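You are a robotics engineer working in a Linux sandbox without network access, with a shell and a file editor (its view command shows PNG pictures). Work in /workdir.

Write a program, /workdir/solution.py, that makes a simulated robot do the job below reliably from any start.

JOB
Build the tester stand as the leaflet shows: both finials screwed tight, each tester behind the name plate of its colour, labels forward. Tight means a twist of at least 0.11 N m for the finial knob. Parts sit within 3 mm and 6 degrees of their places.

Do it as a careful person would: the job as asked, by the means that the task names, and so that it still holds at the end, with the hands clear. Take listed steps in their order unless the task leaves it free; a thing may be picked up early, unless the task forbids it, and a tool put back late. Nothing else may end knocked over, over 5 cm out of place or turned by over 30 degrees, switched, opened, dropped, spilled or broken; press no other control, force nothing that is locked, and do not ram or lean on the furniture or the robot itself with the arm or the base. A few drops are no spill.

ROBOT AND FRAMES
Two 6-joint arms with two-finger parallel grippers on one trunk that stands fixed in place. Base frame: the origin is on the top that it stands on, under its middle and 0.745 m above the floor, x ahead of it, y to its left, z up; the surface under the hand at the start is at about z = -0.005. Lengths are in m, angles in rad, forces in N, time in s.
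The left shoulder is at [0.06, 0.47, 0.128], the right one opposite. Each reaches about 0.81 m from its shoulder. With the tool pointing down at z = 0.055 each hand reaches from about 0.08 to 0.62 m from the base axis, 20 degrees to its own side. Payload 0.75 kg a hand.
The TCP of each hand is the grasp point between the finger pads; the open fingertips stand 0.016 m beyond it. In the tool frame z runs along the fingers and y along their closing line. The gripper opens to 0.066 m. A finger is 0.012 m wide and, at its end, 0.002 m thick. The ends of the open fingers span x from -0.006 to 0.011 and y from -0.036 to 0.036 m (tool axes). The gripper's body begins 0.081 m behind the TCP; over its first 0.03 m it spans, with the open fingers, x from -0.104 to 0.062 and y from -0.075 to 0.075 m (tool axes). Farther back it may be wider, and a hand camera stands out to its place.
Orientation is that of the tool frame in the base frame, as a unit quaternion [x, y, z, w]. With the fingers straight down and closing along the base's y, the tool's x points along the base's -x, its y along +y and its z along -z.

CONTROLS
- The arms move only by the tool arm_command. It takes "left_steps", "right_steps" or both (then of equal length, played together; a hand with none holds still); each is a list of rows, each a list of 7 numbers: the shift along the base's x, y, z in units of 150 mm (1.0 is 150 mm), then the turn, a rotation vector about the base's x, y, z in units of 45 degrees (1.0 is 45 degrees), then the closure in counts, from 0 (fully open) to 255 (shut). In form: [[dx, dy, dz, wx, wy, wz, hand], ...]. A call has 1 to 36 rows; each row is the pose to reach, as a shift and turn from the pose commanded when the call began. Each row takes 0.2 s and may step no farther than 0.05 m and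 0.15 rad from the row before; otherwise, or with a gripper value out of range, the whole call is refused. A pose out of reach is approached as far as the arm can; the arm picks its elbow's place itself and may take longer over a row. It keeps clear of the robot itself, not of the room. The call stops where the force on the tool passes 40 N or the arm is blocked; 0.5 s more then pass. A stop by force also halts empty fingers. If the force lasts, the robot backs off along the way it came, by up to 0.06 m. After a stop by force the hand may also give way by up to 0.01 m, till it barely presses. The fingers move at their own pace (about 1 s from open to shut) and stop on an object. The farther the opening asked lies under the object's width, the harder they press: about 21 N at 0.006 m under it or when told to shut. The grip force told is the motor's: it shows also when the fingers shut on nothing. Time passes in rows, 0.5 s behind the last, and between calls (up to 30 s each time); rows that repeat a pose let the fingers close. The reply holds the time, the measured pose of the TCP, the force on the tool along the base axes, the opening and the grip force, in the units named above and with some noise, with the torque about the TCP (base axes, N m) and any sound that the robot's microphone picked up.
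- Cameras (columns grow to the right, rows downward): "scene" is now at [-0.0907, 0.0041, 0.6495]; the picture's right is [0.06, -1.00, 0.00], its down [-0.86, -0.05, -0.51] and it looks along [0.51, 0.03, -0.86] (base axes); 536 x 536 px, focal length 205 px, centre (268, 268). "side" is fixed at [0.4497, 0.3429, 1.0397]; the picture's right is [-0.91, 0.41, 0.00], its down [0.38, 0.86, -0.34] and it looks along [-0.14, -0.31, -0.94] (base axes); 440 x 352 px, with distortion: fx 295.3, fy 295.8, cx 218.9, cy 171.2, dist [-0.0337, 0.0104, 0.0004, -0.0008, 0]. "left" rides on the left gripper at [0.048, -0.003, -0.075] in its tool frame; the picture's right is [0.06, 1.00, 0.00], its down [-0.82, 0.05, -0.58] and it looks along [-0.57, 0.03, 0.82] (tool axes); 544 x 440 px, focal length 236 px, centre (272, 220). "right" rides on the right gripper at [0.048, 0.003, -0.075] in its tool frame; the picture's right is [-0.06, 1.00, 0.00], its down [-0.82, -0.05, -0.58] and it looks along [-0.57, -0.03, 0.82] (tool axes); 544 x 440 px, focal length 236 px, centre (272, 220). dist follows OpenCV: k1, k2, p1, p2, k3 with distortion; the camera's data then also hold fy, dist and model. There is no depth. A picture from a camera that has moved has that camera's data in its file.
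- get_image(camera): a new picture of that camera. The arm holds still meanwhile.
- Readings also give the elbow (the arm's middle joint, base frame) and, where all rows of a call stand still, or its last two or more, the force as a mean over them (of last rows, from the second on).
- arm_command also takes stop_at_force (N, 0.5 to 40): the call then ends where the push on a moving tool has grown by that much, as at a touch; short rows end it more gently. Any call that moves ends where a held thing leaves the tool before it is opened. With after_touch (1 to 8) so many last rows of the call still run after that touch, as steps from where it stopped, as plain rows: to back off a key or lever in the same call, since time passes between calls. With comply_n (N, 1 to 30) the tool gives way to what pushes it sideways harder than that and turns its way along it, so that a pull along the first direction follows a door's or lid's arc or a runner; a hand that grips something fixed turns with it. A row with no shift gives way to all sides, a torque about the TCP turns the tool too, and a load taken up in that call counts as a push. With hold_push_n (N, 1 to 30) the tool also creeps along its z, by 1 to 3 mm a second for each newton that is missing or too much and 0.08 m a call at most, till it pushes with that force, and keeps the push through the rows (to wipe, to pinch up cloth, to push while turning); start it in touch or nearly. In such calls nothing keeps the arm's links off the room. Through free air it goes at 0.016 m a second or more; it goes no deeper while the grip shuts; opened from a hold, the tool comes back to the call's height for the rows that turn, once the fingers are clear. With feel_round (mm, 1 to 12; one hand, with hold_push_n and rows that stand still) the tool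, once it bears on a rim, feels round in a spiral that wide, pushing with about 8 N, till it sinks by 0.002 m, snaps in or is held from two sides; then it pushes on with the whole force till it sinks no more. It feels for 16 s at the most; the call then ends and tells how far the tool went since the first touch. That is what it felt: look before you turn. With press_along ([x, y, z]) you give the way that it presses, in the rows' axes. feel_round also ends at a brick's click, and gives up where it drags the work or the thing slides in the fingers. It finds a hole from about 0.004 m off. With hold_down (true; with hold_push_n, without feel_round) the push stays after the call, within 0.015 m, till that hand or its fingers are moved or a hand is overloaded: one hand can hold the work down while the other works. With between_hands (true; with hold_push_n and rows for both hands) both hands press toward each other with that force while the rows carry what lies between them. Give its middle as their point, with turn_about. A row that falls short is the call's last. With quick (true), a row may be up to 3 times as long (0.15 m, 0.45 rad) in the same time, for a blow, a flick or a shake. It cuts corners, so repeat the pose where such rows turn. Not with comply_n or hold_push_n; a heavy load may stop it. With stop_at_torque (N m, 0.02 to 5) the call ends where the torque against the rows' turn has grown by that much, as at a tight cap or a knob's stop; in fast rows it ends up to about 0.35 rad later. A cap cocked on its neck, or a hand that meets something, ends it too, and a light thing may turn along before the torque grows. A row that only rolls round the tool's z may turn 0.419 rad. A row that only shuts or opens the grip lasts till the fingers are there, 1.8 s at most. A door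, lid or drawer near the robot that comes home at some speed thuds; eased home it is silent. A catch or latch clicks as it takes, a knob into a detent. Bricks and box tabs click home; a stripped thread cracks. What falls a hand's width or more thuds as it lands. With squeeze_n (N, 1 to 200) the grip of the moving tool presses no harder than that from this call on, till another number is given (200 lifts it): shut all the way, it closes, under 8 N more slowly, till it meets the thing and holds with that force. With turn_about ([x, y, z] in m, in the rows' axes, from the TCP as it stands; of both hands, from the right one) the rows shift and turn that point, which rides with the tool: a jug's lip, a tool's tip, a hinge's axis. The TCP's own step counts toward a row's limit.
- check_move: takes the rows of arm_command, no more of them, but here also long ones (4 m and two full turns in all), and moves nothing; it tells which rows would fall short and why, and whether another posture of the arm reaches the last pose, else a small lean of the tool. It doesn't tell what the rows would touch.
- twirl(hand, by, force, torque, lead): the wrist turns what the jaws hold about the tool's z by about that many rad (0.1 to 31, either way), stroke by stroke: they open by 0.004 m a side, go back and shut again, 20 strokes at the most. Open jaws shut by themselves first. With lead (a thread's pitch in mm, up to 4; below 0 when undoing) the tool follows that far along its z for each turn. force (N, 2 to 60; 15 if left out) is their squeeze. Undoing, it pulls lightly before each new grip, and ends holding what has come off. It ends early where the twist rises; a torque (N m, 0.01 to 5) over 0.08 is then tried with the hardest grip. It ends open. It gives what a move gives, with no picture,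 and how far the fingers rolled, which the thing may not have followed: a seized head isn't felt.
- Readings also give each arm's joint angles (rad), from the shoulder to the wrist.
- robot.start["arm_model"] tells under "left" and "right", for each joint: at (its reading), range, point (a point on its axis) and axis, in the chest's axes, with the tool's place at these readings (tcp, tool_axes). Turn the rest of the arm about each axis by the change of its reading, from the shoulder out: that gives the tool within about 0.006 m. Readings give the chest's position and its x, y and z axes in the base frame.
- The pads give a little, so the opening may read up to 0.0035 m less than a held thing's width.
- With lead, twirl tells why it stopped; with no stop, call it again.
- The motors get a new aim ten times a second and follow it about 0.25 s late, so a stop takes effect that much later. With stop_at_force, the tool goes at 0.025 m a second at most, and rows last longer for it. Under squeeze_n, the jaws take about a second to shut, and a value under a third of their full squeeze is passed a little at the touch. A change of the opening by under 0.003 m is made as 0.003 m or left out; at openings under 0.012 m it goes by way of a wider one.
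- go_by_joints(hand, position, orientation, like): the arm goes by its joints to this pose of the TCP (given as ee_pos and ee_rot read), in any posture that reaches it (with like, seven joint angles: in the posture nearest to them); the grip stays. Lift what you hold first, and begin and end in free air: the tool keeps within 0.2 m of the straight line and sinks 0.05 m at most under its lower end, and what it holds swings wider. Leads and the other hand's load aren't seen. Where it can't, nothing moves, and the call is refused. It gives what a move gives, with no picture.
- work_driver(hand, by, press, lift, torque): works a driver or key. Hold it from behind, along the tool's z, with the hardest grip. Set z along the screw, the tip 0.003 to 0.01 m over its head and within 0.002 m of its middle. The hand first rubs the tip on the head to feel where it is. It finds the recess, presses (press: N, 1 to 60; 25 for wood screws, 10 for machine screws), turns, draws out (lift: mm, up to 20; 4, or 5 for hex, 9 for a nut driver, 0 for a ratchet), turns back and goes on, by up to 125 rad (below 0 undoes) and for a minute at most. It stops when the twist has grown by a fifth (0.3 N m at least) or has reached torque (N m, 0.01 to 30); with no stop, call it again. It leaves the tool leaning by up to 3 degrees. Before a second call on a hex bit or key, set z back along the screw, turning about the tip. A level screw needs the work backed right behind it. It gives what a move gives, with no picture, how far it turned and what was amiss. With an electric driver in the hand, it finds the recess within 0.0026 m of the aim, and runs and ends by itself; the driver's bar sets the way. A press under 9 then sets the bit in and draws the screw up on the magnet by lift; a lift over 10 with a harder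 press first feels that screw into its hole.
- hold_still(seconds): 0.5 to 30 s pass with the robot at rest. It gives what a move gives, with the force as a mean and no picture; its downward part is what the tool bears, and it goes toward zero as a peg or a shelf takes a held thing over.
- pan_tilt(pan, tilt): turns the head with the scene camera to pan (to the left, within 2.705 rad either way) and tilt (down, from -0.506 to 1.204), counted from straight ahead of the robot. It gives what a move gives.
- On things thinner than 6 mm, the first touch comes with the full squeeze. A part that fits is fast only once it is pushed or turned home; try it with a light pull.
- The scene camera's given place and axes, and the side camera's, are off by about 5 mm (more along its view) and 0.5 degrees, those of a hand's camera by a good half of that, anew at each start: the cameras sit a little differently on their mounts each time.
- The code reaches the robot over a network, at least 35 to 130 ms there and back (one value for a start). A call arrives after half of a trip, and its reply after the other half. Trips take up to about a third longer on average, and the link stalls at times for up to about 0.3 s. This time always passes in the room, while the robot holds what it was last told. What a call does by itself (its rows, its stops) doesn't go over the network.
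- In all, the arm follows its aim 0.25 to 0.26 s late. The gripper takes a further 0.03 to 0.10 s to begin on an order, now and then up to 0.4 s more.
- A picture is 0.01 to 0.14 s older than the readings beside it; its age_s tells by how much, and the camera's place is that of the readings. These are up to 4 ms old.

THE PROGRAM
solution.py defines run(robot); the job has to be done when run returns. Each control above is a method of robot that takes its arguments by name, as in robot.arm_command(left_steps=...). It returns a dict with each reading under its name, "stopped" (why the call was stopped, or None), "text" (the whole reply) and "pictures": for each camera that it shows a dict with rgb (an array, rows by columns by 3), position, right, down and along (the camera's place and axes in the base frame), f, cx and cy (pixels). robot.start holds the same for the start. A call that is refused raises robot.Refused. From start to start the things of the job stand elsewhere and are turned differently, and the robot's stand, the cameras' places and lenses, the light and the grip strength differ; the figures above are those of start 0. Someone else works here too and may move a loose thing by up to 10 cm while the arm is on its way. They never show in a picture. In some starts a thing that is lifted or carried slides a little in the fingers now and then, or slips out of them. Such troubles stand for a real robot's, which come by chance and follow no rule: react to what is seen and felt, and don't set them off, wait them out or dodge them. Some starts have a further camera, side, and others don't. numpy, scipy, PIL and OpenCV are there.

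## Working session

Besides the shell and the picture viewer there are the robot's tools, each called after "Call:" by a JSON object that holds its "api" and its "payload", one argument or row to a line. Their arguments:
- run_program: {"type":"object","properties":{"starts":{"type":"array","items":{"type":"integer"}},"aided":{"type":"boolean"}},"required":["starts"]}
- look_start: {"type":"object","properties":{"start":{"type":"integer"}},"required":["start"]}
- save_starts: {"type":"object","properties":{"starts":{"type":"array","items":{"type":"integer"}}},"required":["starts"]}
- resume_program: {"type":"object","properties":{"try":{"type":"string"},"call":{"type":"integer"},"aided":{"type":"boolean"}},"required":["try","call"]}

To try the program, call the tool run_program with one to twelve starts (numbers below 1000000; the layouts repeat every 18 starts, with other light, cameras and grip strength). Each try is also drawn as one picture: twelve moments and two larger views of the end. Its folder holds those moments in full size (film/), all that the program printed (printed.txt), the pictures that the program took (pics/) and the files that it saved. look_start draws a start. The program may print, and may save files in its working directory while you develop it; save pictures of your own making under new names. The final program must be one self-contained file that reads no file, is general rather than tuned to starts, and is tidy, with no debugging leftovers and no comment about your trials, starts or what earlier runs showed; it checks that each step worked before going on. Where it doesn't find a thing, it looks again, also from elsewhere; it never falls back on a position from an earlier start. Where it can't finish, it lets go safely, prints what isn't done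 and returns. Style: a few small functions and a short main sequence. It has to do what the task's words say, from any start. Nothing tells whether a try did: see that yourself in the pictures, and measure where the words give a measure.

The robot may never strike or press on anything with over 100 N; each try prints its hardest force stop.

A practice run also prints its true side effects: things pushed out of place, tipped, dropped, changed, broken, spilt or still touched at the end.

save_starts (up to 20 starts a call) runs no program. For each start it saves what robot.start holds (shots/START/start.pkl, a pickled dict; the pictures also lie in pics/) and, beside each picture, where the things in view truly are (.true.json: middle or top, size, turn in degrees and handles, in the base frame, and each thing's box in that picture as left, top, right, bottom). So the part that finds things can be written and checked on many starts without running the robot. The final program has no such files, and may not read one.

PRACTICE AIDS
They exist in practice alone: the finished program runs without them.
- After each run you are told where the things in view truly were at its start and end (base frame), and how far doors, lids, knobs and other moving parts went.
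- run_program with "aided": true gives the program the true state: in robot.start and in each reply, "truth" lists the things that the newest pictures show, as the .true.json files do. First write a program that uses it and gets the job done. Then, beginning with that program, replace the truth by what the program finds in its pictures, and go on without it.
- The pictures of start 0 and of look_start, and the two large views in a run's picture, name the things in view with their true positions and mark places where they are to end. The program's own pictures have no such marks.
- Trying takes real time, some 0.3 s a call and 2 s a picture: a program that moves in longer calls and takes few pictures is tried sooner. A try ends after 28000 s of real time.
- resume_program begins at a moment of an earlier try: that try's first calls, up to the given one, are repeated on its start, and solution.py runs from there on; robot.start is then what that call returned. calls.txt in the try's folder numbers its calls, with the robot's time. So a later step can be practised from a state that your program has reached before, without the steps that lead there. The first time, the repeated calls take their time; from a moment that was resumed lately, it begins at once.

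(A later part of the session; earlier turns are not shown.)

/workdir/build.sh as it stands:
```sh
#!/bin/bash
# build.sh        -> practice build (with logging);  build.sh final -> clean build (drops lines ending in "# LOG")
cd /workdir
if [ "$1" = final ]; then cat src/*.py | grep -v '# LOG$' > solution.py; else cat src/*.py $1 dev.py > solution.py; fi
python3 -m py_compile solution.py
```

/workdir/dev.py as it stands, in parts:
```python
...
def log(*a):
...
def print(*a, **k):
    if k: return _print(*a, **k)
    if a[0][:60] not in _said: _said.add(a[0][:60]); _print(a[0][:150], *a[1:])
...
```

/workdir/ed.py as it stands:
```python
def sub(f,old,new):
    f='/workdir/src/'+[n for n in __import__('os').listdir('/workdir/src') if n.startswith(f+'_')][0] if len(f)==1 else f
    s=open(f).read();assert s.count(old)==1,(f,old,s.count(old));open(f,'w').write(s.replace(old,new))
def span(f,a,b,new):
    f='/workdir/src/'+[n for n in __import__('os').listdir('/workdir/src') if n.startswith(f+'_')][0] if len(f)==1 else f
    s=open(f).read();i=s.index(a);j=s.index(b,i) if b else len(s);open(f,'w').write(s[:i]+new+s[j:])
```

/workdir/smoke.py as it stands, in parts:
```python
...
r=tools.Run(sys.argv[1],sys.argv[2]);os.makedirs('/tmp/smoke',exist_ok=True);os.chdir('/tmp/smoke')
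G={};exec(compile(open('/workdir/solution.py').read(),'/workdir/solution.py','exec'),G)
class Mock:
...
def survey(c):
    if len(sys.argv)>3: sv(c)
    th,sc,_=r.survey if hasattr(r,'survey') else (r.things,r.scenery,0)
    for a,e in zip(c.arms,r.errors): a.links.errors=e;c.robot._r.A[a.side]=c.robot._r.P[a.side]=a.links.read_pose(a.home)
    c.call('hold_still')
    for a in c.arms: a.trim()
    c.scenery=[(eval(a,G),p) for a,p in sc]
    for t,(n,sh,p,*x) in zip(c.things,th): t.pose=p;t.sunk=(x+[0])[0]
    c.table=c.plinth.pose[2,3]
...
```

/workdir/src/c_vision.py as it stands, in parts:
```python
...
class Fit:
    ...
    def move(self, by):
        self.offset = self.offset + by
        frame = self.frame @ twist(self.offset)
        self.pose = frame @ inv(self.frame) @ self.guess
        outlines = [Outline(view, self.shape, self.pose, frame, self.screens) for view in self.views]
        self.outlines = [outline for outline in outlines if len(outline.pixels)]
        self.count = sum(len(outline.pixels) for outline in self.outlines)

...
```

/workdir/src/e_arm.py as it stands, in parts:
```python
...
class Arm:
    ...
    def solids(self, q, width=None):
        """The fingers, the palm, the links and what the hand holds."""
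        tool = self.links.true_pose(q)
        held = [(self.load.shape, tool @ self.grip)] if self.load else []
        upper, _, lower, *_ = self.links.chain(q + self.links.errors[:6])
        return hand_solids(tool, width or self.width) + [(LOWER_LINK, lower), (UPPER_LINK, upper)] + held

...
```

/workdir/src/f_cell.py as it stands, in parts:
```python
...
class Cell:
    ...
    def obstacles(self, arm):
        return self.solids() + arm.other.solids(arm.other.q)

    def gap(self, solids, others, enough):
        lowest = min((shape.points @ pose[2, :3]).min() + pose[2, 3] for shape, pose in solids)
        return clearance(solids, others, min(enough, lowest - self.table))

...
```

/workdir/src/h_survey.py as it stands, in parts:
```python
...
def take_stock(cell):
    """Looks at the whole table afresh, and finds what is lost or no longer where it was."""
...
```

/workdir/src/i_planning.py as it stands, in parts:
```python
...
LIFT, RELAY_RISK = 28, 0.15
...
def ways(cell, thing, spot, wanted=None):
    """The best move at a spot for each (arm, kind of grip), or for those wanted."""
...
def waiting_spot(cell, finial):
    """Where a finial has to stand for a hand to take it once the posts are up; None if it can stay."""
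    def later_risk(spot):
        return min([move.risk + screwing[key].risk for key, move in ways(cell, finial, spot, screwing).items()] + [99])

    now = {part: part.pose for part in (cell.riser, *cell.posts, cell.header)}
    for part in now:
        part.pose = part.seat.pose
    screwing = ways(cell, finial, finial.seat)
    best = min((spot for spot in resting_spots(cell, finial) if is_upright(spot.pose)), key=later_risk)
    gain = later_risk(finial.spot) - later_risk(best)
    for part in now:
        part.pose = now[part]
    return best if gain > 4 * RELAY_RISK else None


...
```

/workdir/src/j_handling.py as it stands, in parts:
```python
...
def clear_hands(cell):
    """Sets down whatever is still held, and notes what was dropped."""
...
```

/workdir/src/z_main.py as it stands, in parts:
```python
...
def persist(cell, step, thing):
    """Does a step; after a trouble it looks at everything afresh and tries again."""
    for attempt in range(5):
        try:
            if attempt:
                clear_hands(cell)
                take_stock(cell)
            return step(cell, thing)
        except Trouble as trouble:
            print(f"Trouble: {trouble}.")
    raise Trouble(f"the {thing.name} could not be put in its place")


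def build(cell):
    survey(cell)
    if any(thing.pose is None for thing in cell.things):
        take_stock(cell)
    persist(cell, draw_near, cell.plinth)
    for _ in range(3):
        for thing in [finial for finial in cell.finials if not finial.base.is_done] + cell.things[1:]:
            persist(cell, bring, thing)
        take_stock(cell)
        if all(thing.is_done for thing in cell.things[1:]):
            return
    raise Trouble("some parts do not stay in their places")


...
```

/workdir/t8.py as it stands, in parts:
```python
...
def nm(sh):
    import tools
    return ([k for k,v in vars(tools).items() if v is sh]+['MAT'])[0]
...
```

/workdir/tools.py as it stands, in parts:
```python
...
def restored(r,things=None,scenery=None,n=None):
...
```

View /workdir/v/all.png

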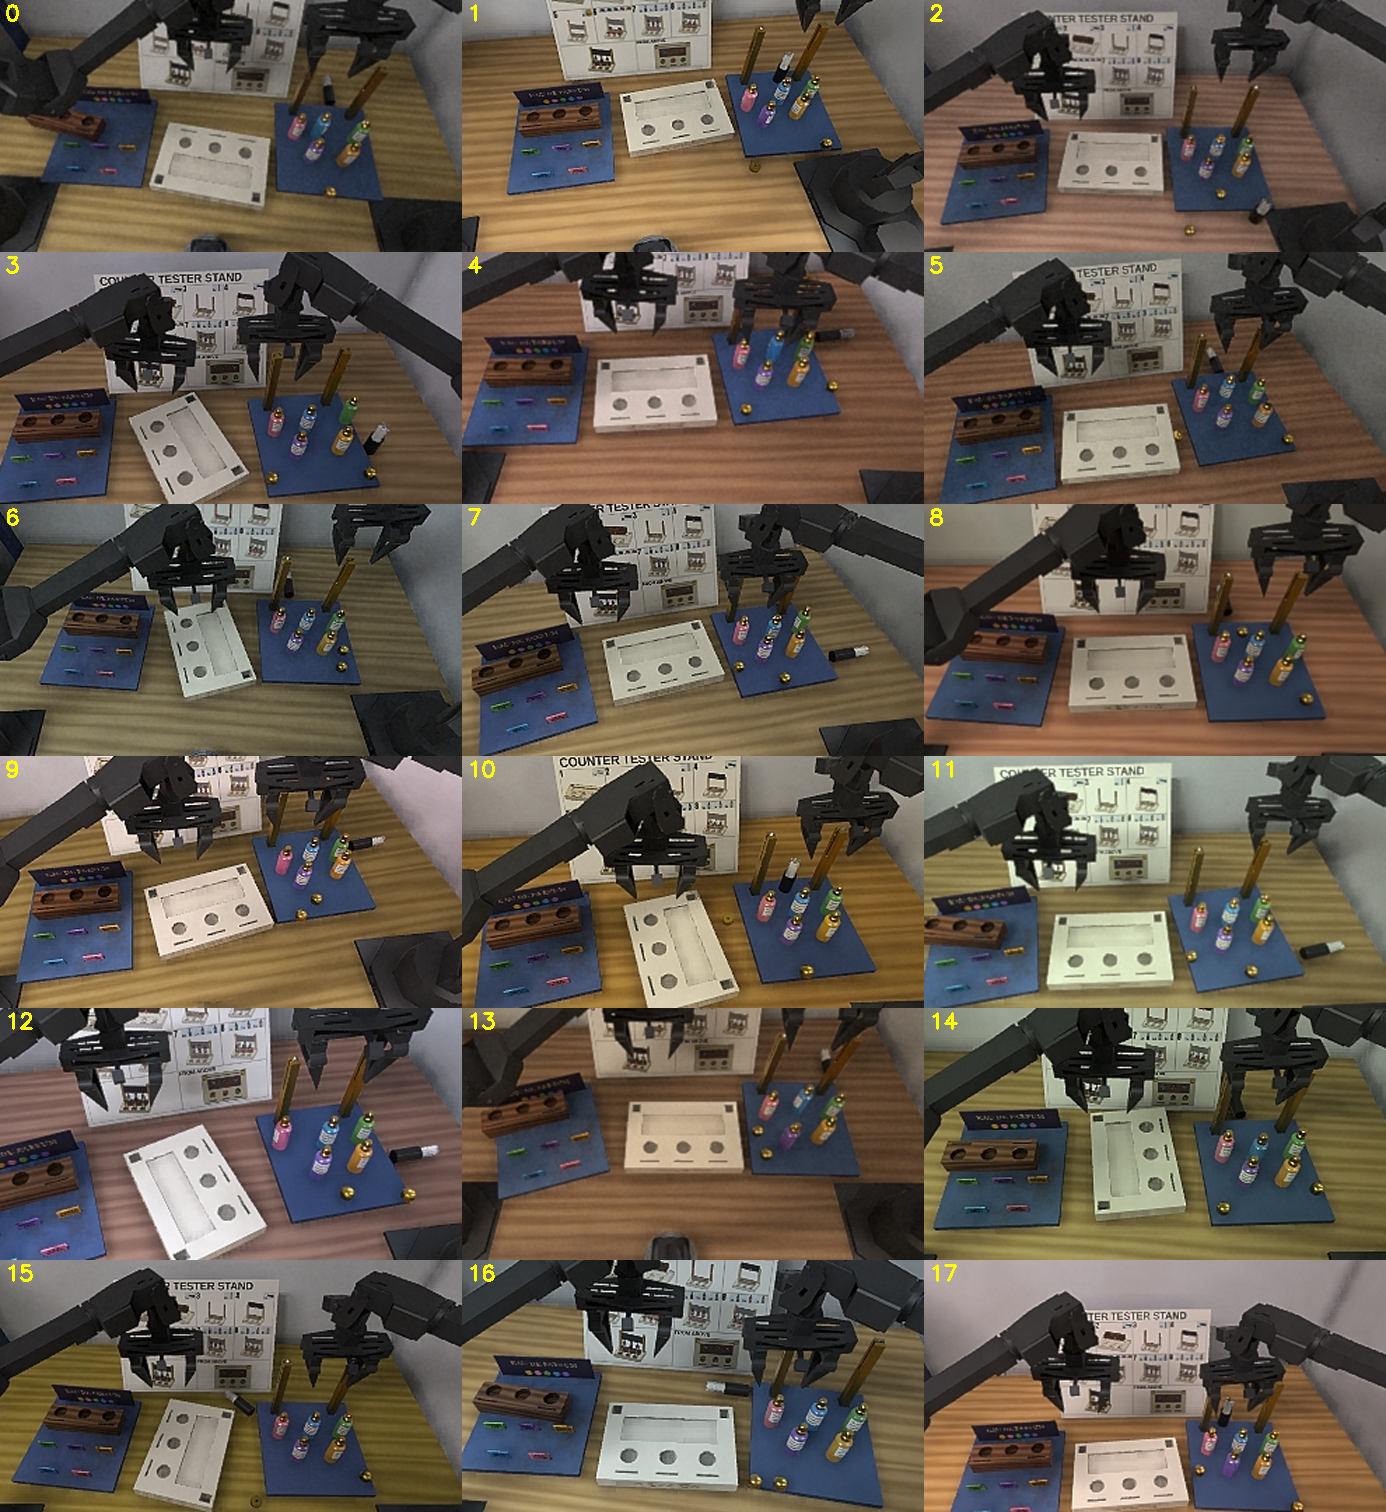

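```bash
cd /workdir && python3 - <<'EOF'
from ed import *
sub('z','''    for _ in range(3):
        for thing in [finial for finial in cell.finials if not finial.base.is_done] + cell.things[1:]:
''','''    for finial in cell.finials:
        with suppress(Trouble):
            persist(cell, bring, finial)
    for _ in range(3):
        for thing in cell.things[1:]:
''')
sub('z','''            if attempt:
                clear_hands(cell)
                take_stock(cell)''','''            clear_hands(cell)
            if attempt:
                take_stock(cell)''')
EOF
./build.sh && time OMP_NUM_THREADS=1 python3 smoke.py 18 5 | uniq -c | tail; grep -E "move |TROUBLE" /tmp/smoke/log.txt | cut -c1-120 | head -40; ls runs/018_start5 runs/018_start5/film; du -sh runs; df -h . | tail -1
```

```text
      1 Trouble: the plinth is not where it was.
      1 Trouble: no free way for the left arm.
      1 Trouble: no free way for the right arm.
      1 Giving up: the plinth could not be put in its place. Not done: riser, left post, right post, header card, finial of the left post, finial of the right
      1 [12] END cpu 33 wall 33 sim 33 pics 5
      1 
[1] move right ((0, -12.5, 28), -10, 18, 180) 0.03 0.06 [162.22  -4.54  -2.55] 1.0
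[3] TROUBLE the plinth is not where it was ['persist', 'draw_near', 'pick', 'grasp', 'check_resting']
[12] TROUBLE no free way for the left arm ['persist', 'take_stock', 'look_at', 'travel', 'route']
[12] TROUBLE no free way for the right arm ['persist', 'take_stock', 'park', 'travel', 'route']
[12] TROUBLE no free way for the right arm ['persist', 'take_stock', 'park', 'travel', 'route']
[12] TROUBLE no free way for the right arm ['persist', 'take_stock', 'park', 'travel', 'route']
[12] TROUBLE the plinth could not be put in its place ['run', 'run', 'build', 'persist', 'persist']
[12] TROUBLE no free way for the left arm ['run', 'run', 'park', 'travel', 'route']
runs/018_start5:
calls.txt
film
film.png
log.pkl
log.txt
pics
printed.txt
solution.py

runs/018_start5/film:
00_0s.png
01_51s.png
02_102s.png
03_199s.png
04_322s.png
05_496s.png
06_808s.png
07_1009s.png
08_1254s.png
09_1551s.png
10_1909s.png
11_2259s.png
968M	runs
/dev/vda        252G  2.5G   79G   4% /
real	0m34.150s
user	0m34.034s
sys	0m0.085s
```

```bash
cd /workdir && head -12 /tmp/smoke/log.txt | cut -c1-150; python3 - <<'EOF'
from t8 import *
L=pickle.load(open('/tmp/smoke/log.pkl','rb'))
class R: pass
r=R();r.__dict__.update(L)
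for i,k in enumerate(r.calls):
    if 'left_ee_pos' in k['r']: print(i+1,k['who'][-4:],np.array(k['r']['left_ee_pos'])*1000,np.array(k['r']['right_ee_pos'])*1000)
c=restored(r)
for a in c.arms: print(a.q,min((c.gap([s],[b],60),nm(s[0]),nm(b[0])) for s in a.solids(a.q) for b in c.obstacles(a)))
EOF
```

```text
[1] plinth slide [-128.    0.    0.    0.    0.    0.] 34 99
[1] plan plinth 4 4 0.06
[1] move right ((0, -12.5, 28), -10, 18, 180) 0.03 0.06 [162.22  -4.54  -2.55] 1.0
[3] fit 0 f PLINTH q 0.00 n 0 moved [-0.  0.  0.  0.  0.  0.]
[3] TROUBLE the plinth is not where it was ['persist', 'draw_near', 'pick', 'grasp', 'check_resting']
[12] TROUBLE no free way for the left arm ['persist', 'take_stock', 'look_at', 'travel', 'route']
[12] TROUBLE no free way for the right arm ['persist', 'take_stock', 'park', 'travel', 'route']
[12] TROUBLE no free way for the right arm ['persist', 'take_stock', 'park', 'travel', 'route']
[12] TROUBLE no free way for the right arm ['persist', 'take_stock', 'park', 'travel', 'route']
[12] TROUBLE the plinth could not be put in its place ['run', 'run', 'build', 'persist', 'persist']
[12] TROUBLE no free way for the left arm ['run', 'run', 'park', 'travel', 'route']
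[12] END cpu 33 wall 33 sim 33 pics 5
1 ['build', 'survey'] [290. 420. 300.] [ 290. -420.  300.]
2 ['grasp', 'travel', 'follow', 'command'] [290. 420. 300.] [  2.38 -93.8  -22.47]
4 ['park', 'travel', 'follow', 'command'] [290. 420. 300.] [ 350.1  -609.16  452.01]
5 ['look_at', 'travel', 'follow', 'command'] [ 50.19 208.76 141.45] [ 350.1  -609.16  452.01]
7 ['look_at', 'travel', 'follow', 'command'] [259.7  247.39 204.36] [ 350.1  -609.16  452.01]
9 ['look_at', 'travel', 'follow', 'command'] [-92.95 360.31  84.25] [ 350.1  -609.16  452.01]
11 ['look_at', 'travel', 'follow', 'command'] [285.21 828.04  90.43] [ 350.1  -609.16  452.01]
[ 1.13  0.12  1.95 -0.39  0.78 -0.37] (np.float64(-34.04805485388533), 'LOWER_LINK', 'WALLS')
[-0.46  0.22  0.41  0.04  2.4  -0.4 ] (np.float64(-42.49838439751943), 'FINGER', 'WALLS')
```

```bash
cd /workdir && sed -i 's/    for a in c.arms: a.trim()/    for a in c.arms: a.aim=a.q;a.trim()/' smoke.py && time OMP_NUM_THREADS=1 python3 smoke.py 18 5 | uniq -c | tail; grep -E "move |TROUBLE" /tmp/smoke/log.txt | cut -c1-120 | head -40
```

```text
      1 Trouble: no hand can bring the finial of the right post to its place.
      1 Trouble: the finial of the left post does not catch its thread.
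      1 Giving up: the finial of the right post could not be put in its place. Not done: finial of the left post, finial of the right post, purple plate, blue
      1 [1375] END cpu 77 wall 77 sim 2475 pics 415
      1 
[1] move right ((0, -12.5, 28), -10, 18, 180) 0.03 0.06 [162.22  -4.54  -2.55] 1.0
[25] move right ((0, 0, 13), 0, 24, 0) 0.04 0.09 [320.     0.    -2.55] 1.0
[50] TROUBLE no hand can bring the finial of the right post to its place ['build', 'persist', 'persist', 'bring', 'plan'
[85] TROUBLE no hand can bring the finial of the right post to its place ['build', 'persist', 'persist', 'bring', 'plan'
[119] TROUBLE no hand can bring the finial of the right post to its place ['build', 'persist', 'persist', 'bring', 'plan
[154] TROUBLE no hand can bring the finial of the right post to its place ['build', 'persist', 'persist', 'bring', 'plan
[188] TROUBLE no hand can bring the finial of the right post to its place ['build', 'persist', 'persist', 'bring', 'plan
[188] TROUBLE the finial of the right post could not be put in its place ['run', 'run', 'build', 'persist', 'persist']
[188] move left ((0, 0, 37), 0, 56, 0) 0.04 0.07 [187.22  -3.69  22.45] 1.0
[218] move right ((0, 0, 150), 30, 22, 0) 0.03 0.08 [228.56 109.71   3.45] 1.0
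[249] move right ((0, 0, 150), 15, 22, 0) 0.03 0.05 [ 235.83 -114.17    3.45] 1.0
[281] move left ((0, 0, 62), 15, 3, 0) 0.03 0.08 [232.2   -2.23 119.45] 1.0
[312] move left ((0, 0, 13), 0, 24, 0) 0.05 0.1 [228.56 109.71 192.45] 1.0
[455] TROUBLE the finial of the left post does not catch its thread ['persist', 'persist', 'bring', 'transfer', 'start_t
[504] move left ((0, 0, 13), 0, 24, 0) 0.05 0.1 [228.56 109.71 192.45] 1.0
[646] TROUBLE the finial of the left post does not catch its thread ['persist', 'persist', 'bring', 'transfer', 'start_t
[695] move left ((0, 0, 13), 0, 24, 0) 0.05 0.1 [228.56 109.71 192.45] 1.0
[837] TROUBLE the finial of the left post does not catch its thread ['persist', 'persist', 'bring', 'transfer', 'start_t
[886] move left ((0, 0, 10), 0, 24, 0) 0.07 0.13 [228.56 109.71 192.45] 1.0
[1029] TROUBLE the finial of the left post does not catch its thread ['persist', 'persist', 'bring', 'transfer', 'start_
[1079] move left ((0, 0, 10), 0, 24, 0) 0.07 0.13 [228.56 109.71 192.45] 1.0
[1221] TROUBLE the finial of the left post does not catch its thread ['persist', 'persist', 'bring', 'transfer', 'start_
[1236] TROUBLE the finial of the left post could not be put in its place ['run', 'run', 'build', 'persist', 'persist']
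[1236] TROUBLE no hand can bring the finial of the right post to its place ['build', 'persist', 'persist', 'bring', 'pla
[1270] TROUBLE no hand can bring the finial of the right post to its place ['build', 'persist', 'persist', 'bring', 'pla
[1304] TROUBLE no hand can bring the finial of the right post to its place ['build', 'persist', 'persist', 'bring', 'pla
[1338] TROUBLE no hand can bring the finial of the right post to its place ['build', 'persist', 'persist', 'bring', 'pla
[1375] TROUBLE no hand can bring the finial of the right post to its place ['build', 'persist', 'persist', 'bring', 'pla
[1375] TROUBLE the finial of the right post could not be put in its place ['run', 'run', 'build', 'persist', 'persist']
real	1m17.689s
user	1m16.207s
sys	0m1.403s
```

```bash
cd /workdir && sed -i "s|exec(compile(open('/workdir/solution.py').read(),|exec(compile(open('/workdir/solution.py').read().replace('[:2]) < 3:','[:2]) < 30:'),|" smoke.py && time OMP_NUM_THREADS=1 python3 smoke.py 18 1 | uniq -c | tail; grep -E "move |TROUBLE|slide" /tmp/smoke/log.txt | cut -c1-100 | head -14
```

```text
      1 The stand is built.
      1 [951] END cpu 156 wall 157 sim 1755 pics 213
      1 
[1] plinth slide [-192.   24.    0.    0.    0.    0.] 165 835
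[1] move right ((0, -12.5, 28), -10, 18, 180) 0.03 0.05 [154.89 -80.32 -11.21] 1.0
[29] move right ((0, 0, 8), 140, 24, 0) 0.09 0.8 [ 67.07 152.93   0.69] 0.0
[55] move left ((0, 0, 10), -40, 24, 0) 0.16 0.24 [ 60.   160.   -11.21] 1.0
[83] move right ((0, 0, 13), 25, 24, 0) 2.02 2.2 [ 130.   -280.    -11.21] 1.0
[111] move left ((0, 0, 37), 0, 56, 180) 0.04 0.12 [179.87 -79.31  13.79] 1.0
[143] move right ((0, 0, 150), 15, 22, 0) 0.03 0.05 [220.28  34.43  -5.21] 1.0
[176] move right ((0, 0, 150), 15, 22, 0) 0.03 0.05 [ 229.38 -189.39   -5.21] 1.0
[210] move left ((0, 0, 62), 30, 3, 0) 0.05 0.1 [224.83 -77.48 110.79] 1.0
[241] move left ((0, 0, 13), 0, 24, 0) 0.05 0.12 [220.28  34.43 183.79] 1.0
[310] move right ((0, 0, 13), 0, 24, 0) 0.07 0.14 [ 229.38 -189.39  183.79] 1.0
[380] move left ((0, 0, 22), 15, 40, 270) 0.06 0.87 [ 82.95 -83.24  10.79] 1.0
[413] move right ((0, 0, 22), 15, 40, 270) 0.1 0.54 [  85.99 -158.18   10.79] 1.0
[447] move right ((0, 0, 22), -15, 40, 270) 0.09 0.2 [ 162.98 -144.04   39.79] 1.0
real	2m38.418s
user	2m36.299s
sys	0m0.944s
```

```bash
cd /workdir && python3 - <<'EOF'
from ed import *
sub('i','''    now = {part: part.pose''','''    risk_now = min([move.risk for move in ways(cell, finial, finial.spot).values()] + [99])
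    now = {part: part.pose''')
sub('i','gain > 4 * RELAY_RISK','gain > risk_now + 3 * RELAY_RISK')
EOF
./build.sh; OMP_NUM_THREADS=1 python3 t7.py 4
```

```text
4 plinth [159.   4.] -78 | fin left post r-25w24k0.1>106,105 | blue plate l30w40k0.4 | pink plate l30w40k0.4 26s
```

Call:
{"api": "run_program", "payload": {
  "starts": [19,20,22,23,24,26,28,30],
  "aided": true
}}

```text
start 19: the program ran to its end; ended at 3862 s after 2036 calls; force stops 0; side effects: none; picture: runs/022_start19/film.png
truly, at the start (base frame, m): display plinth middle [0.344, -0.106, 0.008], turned -88.0 degrees; riser middle [0.372, 0.178, 0.024], turned -92.0 degrees; display post middle [0.427, -0.319, 0.094], turned -95.0 degrees; display post middle [0.414, -0.468, 0.094], turned -95.0 degrees; header card middle [0.444, 0.175, 0.032], turned -92.0 degrees; name plate middle [0.295, 0.108, 0.01], turned -92.0 degrees; tester middle [0.294, -0.414, 0.05], turned 173.0 degrees; name plate middle [0.231, 0.143, 0.01], turned -92.0 degrees; tester middle [0.34, -0.297, 0.05], turned 92.0 degrees; name plate middle [0.3, 0.252, 0.01], turned -92.0 degrees; tester middle [0.339, -0.461, 0.05], turned -85.0 degrees; name plate middle [0.234, 0.223, 0.01], turned -92.0 degrees; tester middle [0.346, -0.387, 0.05], turned -125.0 degrees; name plate middle [0.297, 0.18, 0.01], turned -92.0 degrees; tester middle [0.283, -0.323, 0.05], turned -38.0 degrees; blotter cup middle [0.416, -0.414, 0.053], turned 144.0 degrees
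truly, at the end (base frame, m): display plinth middle [0.15, -0.079, 0.008], turned -88.0 degrees; riser middle [0.175, -0.078, 0.035], turned -88.0 degrees; display post middle [0.217, 0.035, 0.096], turned 92.0 degrees; display post middle [0.223, -0.189, 0.096], turned -88.0 degrees; header card middle [0.22, -0.076, 0.149], turned -88.0 degrees; name plate middle [0.076, -0.005, 0.028], turned -88.0 degrees; tester middle [0.294, -0.414, 0.05], turned 173.0 degrees; name plate middle [0.078, -0.081, 0.028], turned -88.0 degrees; tester middle [0.34, -0.297, 0.05], turned 92.0 degrees; name plate middle [0.08, -0.156, 0.028], turned -88.0 degrees; tester middle [0.339, -0.461, 0.05], turned -85.0 degrees; name plate middle [0.233, 0.223, 0.01], turned -92.0 degrees; tester middle [0.181, -0.013, 0.081], turned -85.0 degrees; name plate middle [0.184, -0.112, 0.054], turned -88.0 degrees; tester middle [0.125, -0.278, 0.036], turned 174.0 degrees; blotter cup middle [0.183, -0.077, 0.084], turned 148.0 degrees
Trouble: the right arm did not get there (stopped in row 6 (right hand): the held thing left the tool; the commanded pose is now the measured one).
Trouble: the purple plate is not where it should be.
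Trouble: no hand can bring the purple plate to its place.
Trouble: no hand can bring the blue plate to its place.
Trouble: the purple tester does not go in.
Trouble: the right arm did not get there (stopped in row 8 (right hand): the held thing left the tool; the commanded pose is now the measured one).
Giving up: the purple tester could not be put in its place. Not done: purple plate, blue plate, purple tester, amber tester, pink tester, green tester

start 20: the program ran to its end; ended at 2902 s after 1398 calls; force stops 0; side effects: none; picture: runs/022_start20/film.png
truly, at the start (base frame, m): display plinth middle [0.342, -0.011, 0.013], turned -99.0 degrees; riser middle [0.392, 0.286, 0.029], turned -89.0 degrees; display post middle [0.413, -0.22, 0.099], turned -96.0 degrees; display post middle [0.397, -0.369, 0.099], turned -96.0 degrees; header card middle [0.464, 0.287, 0.037], turned -89.0 degrees; name plate middle [0.318, 0.212, 0.015], turned -89.0 degrees; tester middle [0.272, -0.332, 0.055], turned -80.0 degrees; name plate middle [0.252, 0.243, 0.015], turned -89.0 degrees; tester middle [0.338, -0.212, 0.055], turned -71.0 degrees; name plate middle [0.315, 0.356, 0.015], turned -89.0 degrees; tester middle [0.323, -0.361, 0.055], turned -86.0 degrees; name plate middle [0.251, 0.323, 0.015], turned -89.0 degrees; tester middle [0.33, -0.286, 0.055], turned -126.0 degrees; name plate middle [0.317, 0.284, 0.015], turned -89.0 degrees; tester middle [0.27, -0.24, 0.055], turned -111.0 degrees; blotter cup middle [0.15, -0.335, 0.044], turned 163.0 degrees
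truly, at the end (base frame, m): display plinth middle [0.212, -0.001, 0.013], turned -93.0 degrees; riser middle [0.237, -0.002, 0.04], turned -93.0 degrees; display post middle [0.288, 0.108, 0.101], turned -94.0 degrees; display post middle [0.276, -0.116, 0.101], turned -94.0 degrees; header card middle [0.282, -0.004, 0.154], turned -93.0 degrees; name plate middle [0.144, 0.077, 0.033], turned -93.0 degrees; tester middle [0.179, 0.077, 0.057], turned -93.0 degrees; name plate middle [0.141, 0.002, 0.033], turned -93.0 degrees; tester middle [0.176, 0.002, 0.057], turned -92.0 degrees; name plate middle [0.136, -0.072, 0.033], turned -93.0 degrees; tester middle [0.172, -0.074, 0.057], turned -93.0 degrees; name plate middle [0.261, 0.322, 0.012], turned -89.0 degrees; tester middle [0.249, 0.062, 0.086], turned -91.0 degrees; name plate middle [0.215, -0.064, 0.062], turned -92.0 degrees; tester middle [0.242, -0.065, 0.086], turned -93.0 degrees; blotter cup middle [0.246, -0.002, 0.089], turned -109.0 degrees
Trouble: the fingers missed the finial of the right post.
Trouble: the finial of the right post is not where it should be.
Trouble: the blue plate sits too far askew in the fingers.
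Trouble: the blue plate is not where it should be.
Trouble: the fingers missed the blue plate.
Trouble: no hand can bring the blue plate to its place.
Giving up: dev: skipped parts. Not done: blue plate.

start 22: the program ran to its end; ended at 3069 s after 1452 calls; force stops 0; side effects: wj plinth is still touched; picture: runs/022_start22/film.png
truly, at the start (base frame, m): display plinth middle [0.327, 0.064, 0.015], turned -84.0 degrees; riser middle [0.357, 0.353, 0.031], turned -86.0 degrees; display post middle [0.49, -0.121, 0.102], turned -80.0 degrees; display post middle [0.515, -0.269, 0.102], turned -80.0 degrees; header card middle [0.429, 0.359, 0.039], turned -86.0 degrees; name plate middle [0.288, 0.275, 0.017], turned -86.0 degrees; tester middle [0.371, -0.258, 0.057], turned -45.0 degrees; name plate middle [0.221, 0.302, 0.017], turned -86.0 degrees; tester middle [0.416, -0.134, 0.057], turned -55.0 degrees; name plate middle [0.277, 0.419, 0.017], turned -86.0 degrees; tester middle [0.441, -0.282, 0.057], turned -70.0 degrees; name plate middle [0.214, 0.382, 0.017], turned -86.0 degrees; tester middle [0.443, -0.215, 0.057], turned 110.0 degrees; name plate middle [0.282, 0.347, 0.017], turned -86.0 degrees; tester middle [0.358, -0.179, 0.057], turned -95.0 degrees; blotter cup middle [0.522, -0.385, 0.014], turned 11.0 degrees
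truly, at the end (base frame, m): display plinth middle [0.138, -0.009, 0.015], turned -92.0 degrees; riser middle [0.163, -0.009, 0.042], turned -92.0 degrees; display post middle [0.211, 0.103, 0.104], turned -92.0 degrees; display post middle [0.204, -0.124, 0.104], turned 88.0 degrees; header card middle [0.208, -0.011, 0.147], turned -92.0 degrees; name plate middle [0.068, 0.069, 0.035], turned -92.0 degrees; tester middle [0.103, 0.068, 0.059], turned -91.0 degrees; name plate middle [0.066, -0.006, 0.035], turned -92.0 degrees; tester middle [0.101, -0.008, 0.059], turned -94.0 degrees; name plate middle [0.064, -0.081, 0.035], turned -92.0 degrees; tester middle [0.099, -0.082, 0.059], turned -91.0 degrees; name plate middle [0.146, 0.056, 0.064], turned -92.0 degrees; tester middle [0.174, 0.055, 0.088], turned -91.0 degrees; name plate middle [0.142, -0.072, 0.064], turned -92.0 degrees; tester middle [0.359, -0.192, 0.028], turned -158.0 degrees; blotter cup middle [0.172, -0.008, 0.091], turned 117.0 degrees
Trouble: the finial of the left post is not where it should be.
Trouble: the finial of the right post has come off.
Trouble: no hand can bring the finial of the right post to its place.
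Trouble: the left arm did not get there (stopped in row 14 (left hand): the arm was blocked (hand on something outside); the commanded pose is now the
Trouble: the right arm did not get there (stopped in row 8 (right hand): the held thing left the tool; the commanded pose is now the measured one).
Trouble: the purple tester has shifted in the fingers.
Trouble: no hand can bring the purple tester to its place.
Giving up: dev: skipped parts. Not done: header card, finial of the right post, blue tester, purple tester.

start 23: the program ran to its end; ended at 2355 s after 1222 calls; force stops 0; side effects: none; picture: runs/022_start23/film.png
truly, at the start (base frame, m): display plinth middle [0.289, -0.004, 0.011], turned -88.0 degrees; riser middle [0.341, 0.277, 0.027], turned -83.0 degrees; display post middle [0.451, -0.208, 0.098], turned -84.0 degrees; display post middle [0.467, -0.357, 0.098], turned -84.0 degrees; header card middle [0.412, 0.286, 0.035], turned -83.0 degrees; name plate middle [0.275, 0.196, 0.013], turned -83.0 degrees; tester middle [0.322, -0.356, 0.053], turned -139.0 degrees; name plate middle [0.207, 0.22, 0.013], turned -83.0 degrees; tester middle [0.377, -0.216, 0.053], turned -59.0 degrees; name plate middle [0.258, 0.339, 0.013], turned -83.0 degrees; tester middle [0.392, -0.365, 0.053], turned -74.0 degrees; name plate middle [0.197, 0.299, 0.013], turned -83.0 degrees; tester middle [0.403, -0.289, 0.053], turned -135.0 degrees; name plate middle [0.266, 0.268, 0.013], turned -83.0 degrees; tester middle [0.316, -0.257, 0.053], turned -99.0 degrees; blotter cup middle [0.538, -0.298, 0.01], turned -86.0 degrees
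truly, at the end (base frame, m): display plinth middle [0.167, -0.006, 0.011], turned -96.0 degrees; riser middle [0.192, -0.008, 0.038], turned -96.0 degrees; display post middle [0.247, 0.099, 0.1], turned -96.0 degrees; display post middle [0.225, -0.124, 0.1], turned 83.0 degrees; header card middle [0.237, -0.012, 0.152], turned -96.0 degrees; name plate middle [0.102, 0.075, 0.031], turned -96.0 degrees; tester middle [0.137, 0.073, 0.055], turned -95.0 degrees; name plate middle [0.095, 0.001, 0.031], turned -96.0 degrees; tester middle [0.13, -0.001, 0.055], turned -94.0 degrees; name plate middle [0.088, -0.074, 0.031], turned -95.0 degrees; tester middle [0.122, -0.076, 0.055], turned -94.0 degrees; name plate middle [0.179, 0.058, 0.06], turned -96.0 degrees; tester middle [0.207, 0.055, 0.084], turned -95.0 degrees; name plate middle [0.166, -0.07, 0.06], turned -95.0 degrees; tester middle [0.194, -0.071, 0.084], turned -96.0 degrees; blotter cup middle [0.201, -0.008, 0.087], turned -119.0 degrees
The stand is built.

start 24: the program ran to its end; ended at 2733 s after 1265 calls; force stops 0; side effects: none; picture: runs/022_start24/film.png
truly, at the start (base frame, m): display plinth middle [0.317, -0.023, 0.009], turned -168.0 degrees; riser middle [0.388, 0.251, 0.025], turned -97.0 degrees; display post middle [0.438, -0.219, 0.095], turned -95.0 degrees; display post middle [0.425, -0.368, 0.095], turned -95.0 degrees; header card middle [0.46, 0.242, 0.033], turned -97.0 degrees; name plate middle [0.305, 0.188, 0.011], turned -97.0 degrees; tester middle [0.289, -0.322, 0.051], turned -60.0 degrees; name plate middle [0.245, 0.228, 0.011], turned -97.0 degrees; tester middle [0.363, -0.213, 0.051], turned -70.0 degrees; name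 plate middle [0.323, 0.331, 0.011], turned -97.0 degrees; tester middle [0.351, -0.362, 0.051], turned -85.0 degrees; name plate middle [0.254, 0.308, 0.011], turned -97.0 degrees; tester middle [0.357, -0.287, 0.051], turned -125.0 degrees; name plate middle [0.314, 0.26, 0.011], turned -97.0 degrees; tester middle [0.295, -0.242, 0.051], turned -110.0 degrees; blotter cup middle [0.528, -0.281, 0.007], turned -97.0 degrees
truly, at the end (base frame, m): display plinth middle [0.238, -0.001, 0.009], turned 155.0 degrees; riser middle [0.227, -0.024, 0.036], turned 156.0 degrees; display post middle [0.311, -0.111, 0.097], turned 155.0 degrees; display post middle [0.107, -0.018, 0.097], turned 155.0 degrees; header card middle [0.208, -0.065, 0.15], turned 155.0 degrees; name plate middle [0.307, 0.163, 0.011], turned -96.0 degrees; tester middle [0.289, -0.322, 0.051], turned -60.0 degrees; name plate middle [0.246, 0.202, 0.011], turned -96.0 degrees; tester middle [0.363, -0.213, 0.051], turned -70.0 degrees; name plate middle [0.323, 0.306, 0.011], turned -96.0 degrees; tester middle [0.351, -0.362, 0.051], turned -85.0 degrees; name plate middle [0.256, 0.281, 0.008], turned -95.0 degrees; tester middle [0.357, -0.287, 0.051], turned -125.0 degrees; name plate middle [0.188, 0.044, 0.026], turned 154.0 degrees; tester middle [0.295, -0.242, 0.051], turned -110.0 degrees; blotter cup middle [0.528, -0.281, 0.007], turned -97.0 degrees
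Trouble: the left arm did not get there (stopped in row 17 (left hand): the held thing left the tool; the commanded pose is now the measured one).
Trouble: the purple plate is not where it should be.
Trouble: no hand can bring the purple plate to its place.
Trouble: the left arm did not get there (out of reach).
Trouble: the fingers missed the blue plate.
Trouble: no hand can bring the blue plate to its place.
Trouble: the green plate is not to be found.
Trouble: no hand can bring the green plate to its place.
Giving up: the green plate could not be put in its place. Not done: purple plate, blue plate, green plate, pink plate, amber plate, blue tester, blott

start 26: the program ran to its end; ended at 2317 s after 1240 calls; force stops 0; side effects: none; picture: runs/022_start26/film.png
truly, at the start (base frame, m): display plinth middle [0.34, 0.008, 0.007], turned -87.0 degrees; riser middle [0.386, 0.298, 0.023], turned -93.0 degrees; display post middle [0.459, -0.186, 0.093], turned -87.0 degrees; display post middle [0.467, -0.336, 0.093], turned -87.0 degrees; header card middle [0.458, 0.294, 0.031], turned -93.0 degrees; name plate middle [0.308, 0.23, 0.009], turned -93.0 degrees; tester middle [0.325, -0.308, 0.049], turned -52.0 degrees; name plate middle [0.244, 0.266, 0.009], turned -93.0 degrees; tester middle [0.384, -0.19, 0.049], turned -62.0 degrees; name plate middle [0.316, 0.374, 0.009], turned -93.0 degrees; tester middle [0.383, -0.353, 0.049], turned -37.0 degrees; name plate middle [0.249, 0.346, 0.009], turned -93.0 degrees; tester middle [0.388, -0.265, 0.049], turned -117.0 degrees; name plate middle [0.312, 0.302, 0.009], turned -93.0 degrees; tester middle [0.321, -0.228, 0.049], turned -102.0 degrees; blotter cup middle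 [0.571, -0.23, 0.005], turned -88.0 degrees
truly, at the end (base frame, m): display plinth middle [0.22, -0.007, 0.007], turned -87.0 degrees; riser middle [0.245, -0.005, 0.034], turned -87.0 degrees; display post middle [0.295, -0.115, 0.095], turned 92.0 degrees; display post middle [0.284, 0.109, 0.095], turned 93.0 degrees; header card middle [0.29, -0.003, 0.148], turned -87.0 degrees; name plate middle [0.144, 0.064, 0.027], turned -87.0 degrees; tester middle [0.18, 0.067, 0.051], turned -86.0 degrees; name plate middle [0.148, -0.011, 0.027], turned -87.0 degrees; tester middle [0.183, -0.009, 0.051], turned -87.0 degrees; name plate middle [0.152, -0.086, 0.027], turned -87.0 degrees; tester middle [0.187, -0.083, 0.051], turned -86.0 degrees; name plate middle [0.223, 0.058, 0.056], turned -87.0 degrees; tester middle [0.25, 0.06, 0.08], turned -85.0 degrees; name plate middle [0.229, -0.07, 0.056], turned -87.0 degrees; tester middle [0.257, -0.068, 0.08], turned -84.0 degrees; blotter cup middle [0.254, -0.004, 0.083], turned -138.0 degrees
Trouble: the blotter cup does not go in.
The stand is built.

start 28: the program ran to its end; ended at 2867 s after 1502 calls; force stops 0; side effects: none; picture: runs/022_start28/film.png
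truly, at the start (base frame, m): display plinth middle [0.292, -0.027, 0.014], turned -166.0 degrees; riser middle [0.348, 0.278, 0.03], turned -78.0 degrees; display post middle [0.443, -0.224, 0.101], turned -85.0 degrees; display post middle [0.455, -0.373, 0.101], turned -85.0 degrees; header card middle [0.418, 0.294, 0.038], turned -78.0 degrees; name plate middle [0.29, 0.192, 0.016], turned -78.0 degrees; tester middle [0.313, -0.35, 0.056], turned -50.0 degrees; name plate middle [0.219, 0.209, 0.016], turned -78.0 degrees; tester middle [0.368, -0.23, 0.056], turned -60.0 degrees; name plate middle [0.259, 0.332, 0.016], turned -78.0 degrees; tester middle [0.38, -0.379, 0.056], turned -75.0 degrees; name plate middle [0.202, 0.287, 0.016], turned -78.0 degrees; tester middle [0.374, -0.305, 0.056], turned -115.0 degrees; name plate middle [0.274, 0.262, 0.016], turned -78.0 degrees; tester middle [0.306, -0.27, 0.056], turned -100.0 degrees; blotter cup middle [0.449, -0.299, 0.059], turned -85.0 degrees
truly, at the end (base frame, m): display plinth middle [0.214, -0.015, 0.014], turned -76.0 degrees; riser middle [0.239, -0.009, 0.041], turned -76.0 degrees; display post middle [0.255, 0.111, 0.103], turned -77.0 degrees; display post middle [0.308, -0.107, 0.103], turned -77.0 degrees; header card middle [0.282, 0.002, 0.155], turned -76.0 degrees; name plate middle [0.126, 0.042, 0.034], turned -76.0 degrees; tester middle [0.16, 0.05, 0.058], turned -76.0 degrees; name plate middle [0.144, -0.033, 0.034], turned -76.0 degrees; tester middle [0.178, -0.023, 0.058], turned -74.0 degrees; name plate middle [0.162, -0.104, 0.034], turned -77.0 degrees; tester middle [0.196, -0.096, 0.058], turned -75.0 degrees; name plate middle [0.205, 0.048, 0.063],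 turned -76.0 degrees; tester middle [0.231, 0.055, 0.087], turned -73.0 degrees; name plate middle [0.235, -0.075, 0.063], turned -76.0 degrees; tester middle [0.262, -0.068, 0.087], turned -77.0 degrees; blotter cup middle [0.247, -0.006, 0.09], turned -72.0 degrees
Trouble: no hand can bring the finial of the left post to its place.
Trouble: the right post does not go in.
Giving up: dev: skipped parts. Not done: .

start 30: the program ran to its end; ended at 2678 s after 1265 calls; force stops 0; side effects: none; picture: runs/022_start30/film.png
truly, at the start (base frame, m): display plinth middle [0.284, -0.019, 0.012], turned 20.0 degrees; riser middle [0.321, 0.294, 0.028], turned -78.0 degrees; display post middle [0.436, -0.226, 0.099], turned -86.0 degrees; display post middle [0.447, -0.376, 0.099], turned -86.0 degrees; header card middle [0.392, 0.309, 0.036], turned -78.0 degrees; name plate middle [0.264, 0.208, 0.014], turned -78.0 degrees; tester middle [0.305, -0.352, 0.054], turned -51.0 degrees; name plate middle [0.193, 0.225, 0.014], turned -78.0 degrees; tester middle [0.378, -0.214, 0.054], turned 156.0 degrees; name plate middle [0.233, 0.348, 0.014], turned -78.0 degrees; tester middle [0.372, -0.382, 0.054], turned -76.0 degrees; name plate middle [0.176, 0.303, 0.014], turned -78.0 degrees; tester middle [0.367, -0.307, 0.054], turned -116.0 degrees; name plate middle [0.248, 0.278, 0.014], turned -78.0 degrees; tester middle [0.299, -0.272, 0.054], turned -101.0 degrees; blotter cup middle [0.325, -0.487, 0.011], turned -176.0 degrees
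truly, at the end (base frame, m): display plinth middle [0.238, -0.013, 0.012], turned 49.0 degrees; riser middle [0.219, 0.003, 0.039], turned 49.0 degrees; display post middle [0.112, -0.052, 0.101], turned 48.0 degrees; display post middle [0.258, 0.118, 0.101], turned 48.0 degrees; header card middle [0.185, 0.033, 0.153], turned 49.0 degrees; name plate middle [0.243, -0.117, 0.032], turned 49.0 degrees; tester middle [0.217, -0.094, 0.056], turned 50.0 degrees; name plate middle [0.293, -0.06, 0.032], turned 49.0 degrees; tester middle [0.266, -0.038, 0.056], turned 48.0 degrees; name plate middle [0.341, -0.003, 0.032], turned 49.0 degrees; tester middle [0.316, 0.02, 0.056], turned 48.0 degrees; name plate middle [0.193, -0.057, 0.061], turned 49.0 degrees; tester middle [0.171, -0.04, 0.085], turned 51.0 degrees; name plate middle [0.276, 0.038, 0.061], turned 49.0 degrees; tester middle [0.256, 0.057, 0.085], turned 50.0 degrees; blotter cup middle [0.214, 0.009, 0.088], turned 93.0 degrees
Trouble: the right arm did not get there (stopped in row 2 (right hand): the held thing left the tool; the commanded pose is now the measured one).
Trouble: the finial of the right post is not where it should be.
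The stand is built.
```

```bash
cd /workdir; for k in 19 20 22 23 24 26 28 30; do echo "== $k $(tail -1 runs/022_start$k/log.txt)"; grep -E "TROUBLE|REPLY" runs/022_start$k/log.txt | grep -v "torque grew" | sed -E "s/; the commanded pose is now the measured one//; s/'//g; s/ did not get there//" | cut -c1-190 | awk '!s[substr($0,index($0,"]"))]++' | head -12; done
```

```text
== 19 [2036] END cpu 416 wall 3782 sim 3862 pics 546
[474] REPLY arm_command stopped in row 6 (right hand): the held thing left the tool []
[474] TROUBLE the right arm (stopped in row 6 (right hand): the held thing left the tool) [bring, transfer, slide, follow, command]
[778] TROUBLE the purple plate is not where it should be [persist, persist, bring, transfer, check_resting]
[819] TROUBLE no hand can bring the purple plate to its place [build, persist, persist, bring, plan]
[923] TROUBLE the purple plate could not be put in its place [run, run, build, persist, persist]
[923] TROUBLE no hand can bring the blue plate to its place [build, persist, persist, bring, plan]
[1060] TROUBLE the blue plate could not be put in its place [run, run, build, persist, persist]
[1422] TROUBLE the purple tester does not go in [persist, persist, bring, transfer, insert]
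[2030] REPLY arm_command stopped in row 8 (right hand): the held thing left the tool []
[2030] TROUBLE the right arm (stopped in row 8 (right hand): the held thing left the tool) [bring, transfer, slide, follow, command]
[2030] TROUBLE the purple tester could not be put in its place [run, run, build, persist, persist]
== 20 [1398] END cpu 335 wall 2744 sim 2902 pics 349
[114] TROUBLE the fingers missed the finial of the right post [build, persist, persist, bring, grasp]
[296] TROUBLE the finial of the right post could not be put in its place [run, run, build, persist, persist]
[582] TROUBLE the finial of the right post is not where it should be [persist, persist, bring, grasp, check_resting]
[867] TROUBLE the blue plate sits too far askew in the fingers [persist, persist, bring, transfer, insert]
[923] TROUBLE the blue plate is not where it should be [persist, persist, bring, grasp, check_resting]
[969] TROUBLE the fingers missed the blue plate [build, persist, persist, bring, grasp]
[1006] TROUBLE no hand can bring the blue plate to its place [build, persist, persist, bring, plan]
[1040] TROUBLE the blue plate could not be put in its place [run, run, build, persist, persist]
[1396] TROUBLE dev: skipped parts [<module>, run, run, build, persist]
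== 22 [1452] END cpu 544 wall 3762 sim 3069 pics 391
[81] TROUBLE the finial of the left post is not where it should be [persist, persist, bring, grasp, check_resting]
[629] REPLY arm_command None [heard: thud]
[633] TROUBLE the finial of the right post has come off [persist, persist, bring, transfer, screw_tight]
[676] TROUBLE no hand can bring the finial of the right post to its place [build, persist, persist, bring, plan]
[779] TROUBLE the finial of the right post could not be put in its place [run, run, build, persist, persist]
[858] REPLY arm_command stopped in row 14 (left hand): the arm was blocked (hand on something outside) []
[858] TROUBLE the left arm (stopped in row 14 (left hand): the arm was blocked (hand on something outside)) [transfer, insert, travel, follow, command]
[1132] REPLY arm_command stopped in row 8 (right hand): the held thing left the tool []
[1132] TROUBLE the right arm (stopped in row 8 (right hand): the held thing left the tool) [bring, transfer, slide, follow, command]
[1191] TROUBLE the riser is not where it was [transfer, insert, sighted_goal, check_held, look]
[1194] TROUBLE the purple tester has shifted in the fingers [bring, transfer, insert, sighted_goal, check_held]
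[1247] TROUBLE no hand can bring the purple tester to its place [build, persist, persist, bring, plan]
== 23 [1222] END cpu 248 wall 2423 sim 2355 pics 254
== 24 [1265] END cpu 701 wall 3160 sim 2732 pics 364
[72] REPLY arm_command stopped in row 17 (left hand): the held thing left the tool []
[72] TROUBLE the left arm (stopped in row 17 (left hand): the held thing left the tool) [persist, draw_near, slide, follow, command]
[745] TROUBLE the purple plate is not where it should be [persist, persist, bring, transfer, check_resting]
[788] TROUBLE no hand can bring the purple plate to its place [build, persist, persist, bring, plan]
[891] TROUBLE the purple plate could not be put in its place [run, run, build, persist, persist]
[920] REPLY arm_command None [left hand out of reach, approached as far as the arm can: row 4 (row 4: the arm is stretched; short by 0.001 m and 0.052 rad)]
[920] TROUBLE the left arm (out of reach) [insert, approach, slide, follow, command]
[980] TROUBLE the fingers missed the blue plate [build, persist, persist, bring, grasp]
[1067] TROUBLE no hand can bring the blue plate to its place [build, persist, persist, bring, plan]
[1105] TROUBLE the blue plate could not be put in its place [run, run, build, persist, persist]
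[1105] TROUBLE the green plate is not to be found [run, build, persist, persist, bring]
[1190] TROUBLE no hand can bring the green plate to its place [build, persist, persist, bring, plan]
== 26 [1240] END cpu 229 wall 2362 sim 2317 pics 270
[941] TROUBLE the blotter cup does not go in [persist, persist, bring, transfer, insert]
== 28 [1502] END cpu 302 wall 2801 sim 2867 pics 351
[103] TROUBLE no hand can bring the finial of the left post to its place [build, persist, persist, bring, plan]
[241] TROUBLE the finial of the left post could not be put in its place [run, run, build, persist, persist]
[436] TROUBLE the right post does not go in [persist, persist, bring, transfer, insert]
[1500] TROUBLE dev: skipped parts [<module>, run, run, build, persist]
== 30 [1265] END cpu 304 wall 2695 sim 2678 pics 292
[68] REPLY arm_command stopped in row 2 (right hand): the held thing left the tool []
[68] TROUBLE the right arm (stopped in row 2 (right hand): the held thing left the tool) [persist, draw_near, slide, follow, command]
[129] TROUBLE the finial of the right post is not where it should be [persist, persist, bring, grasp, check_resting]
```

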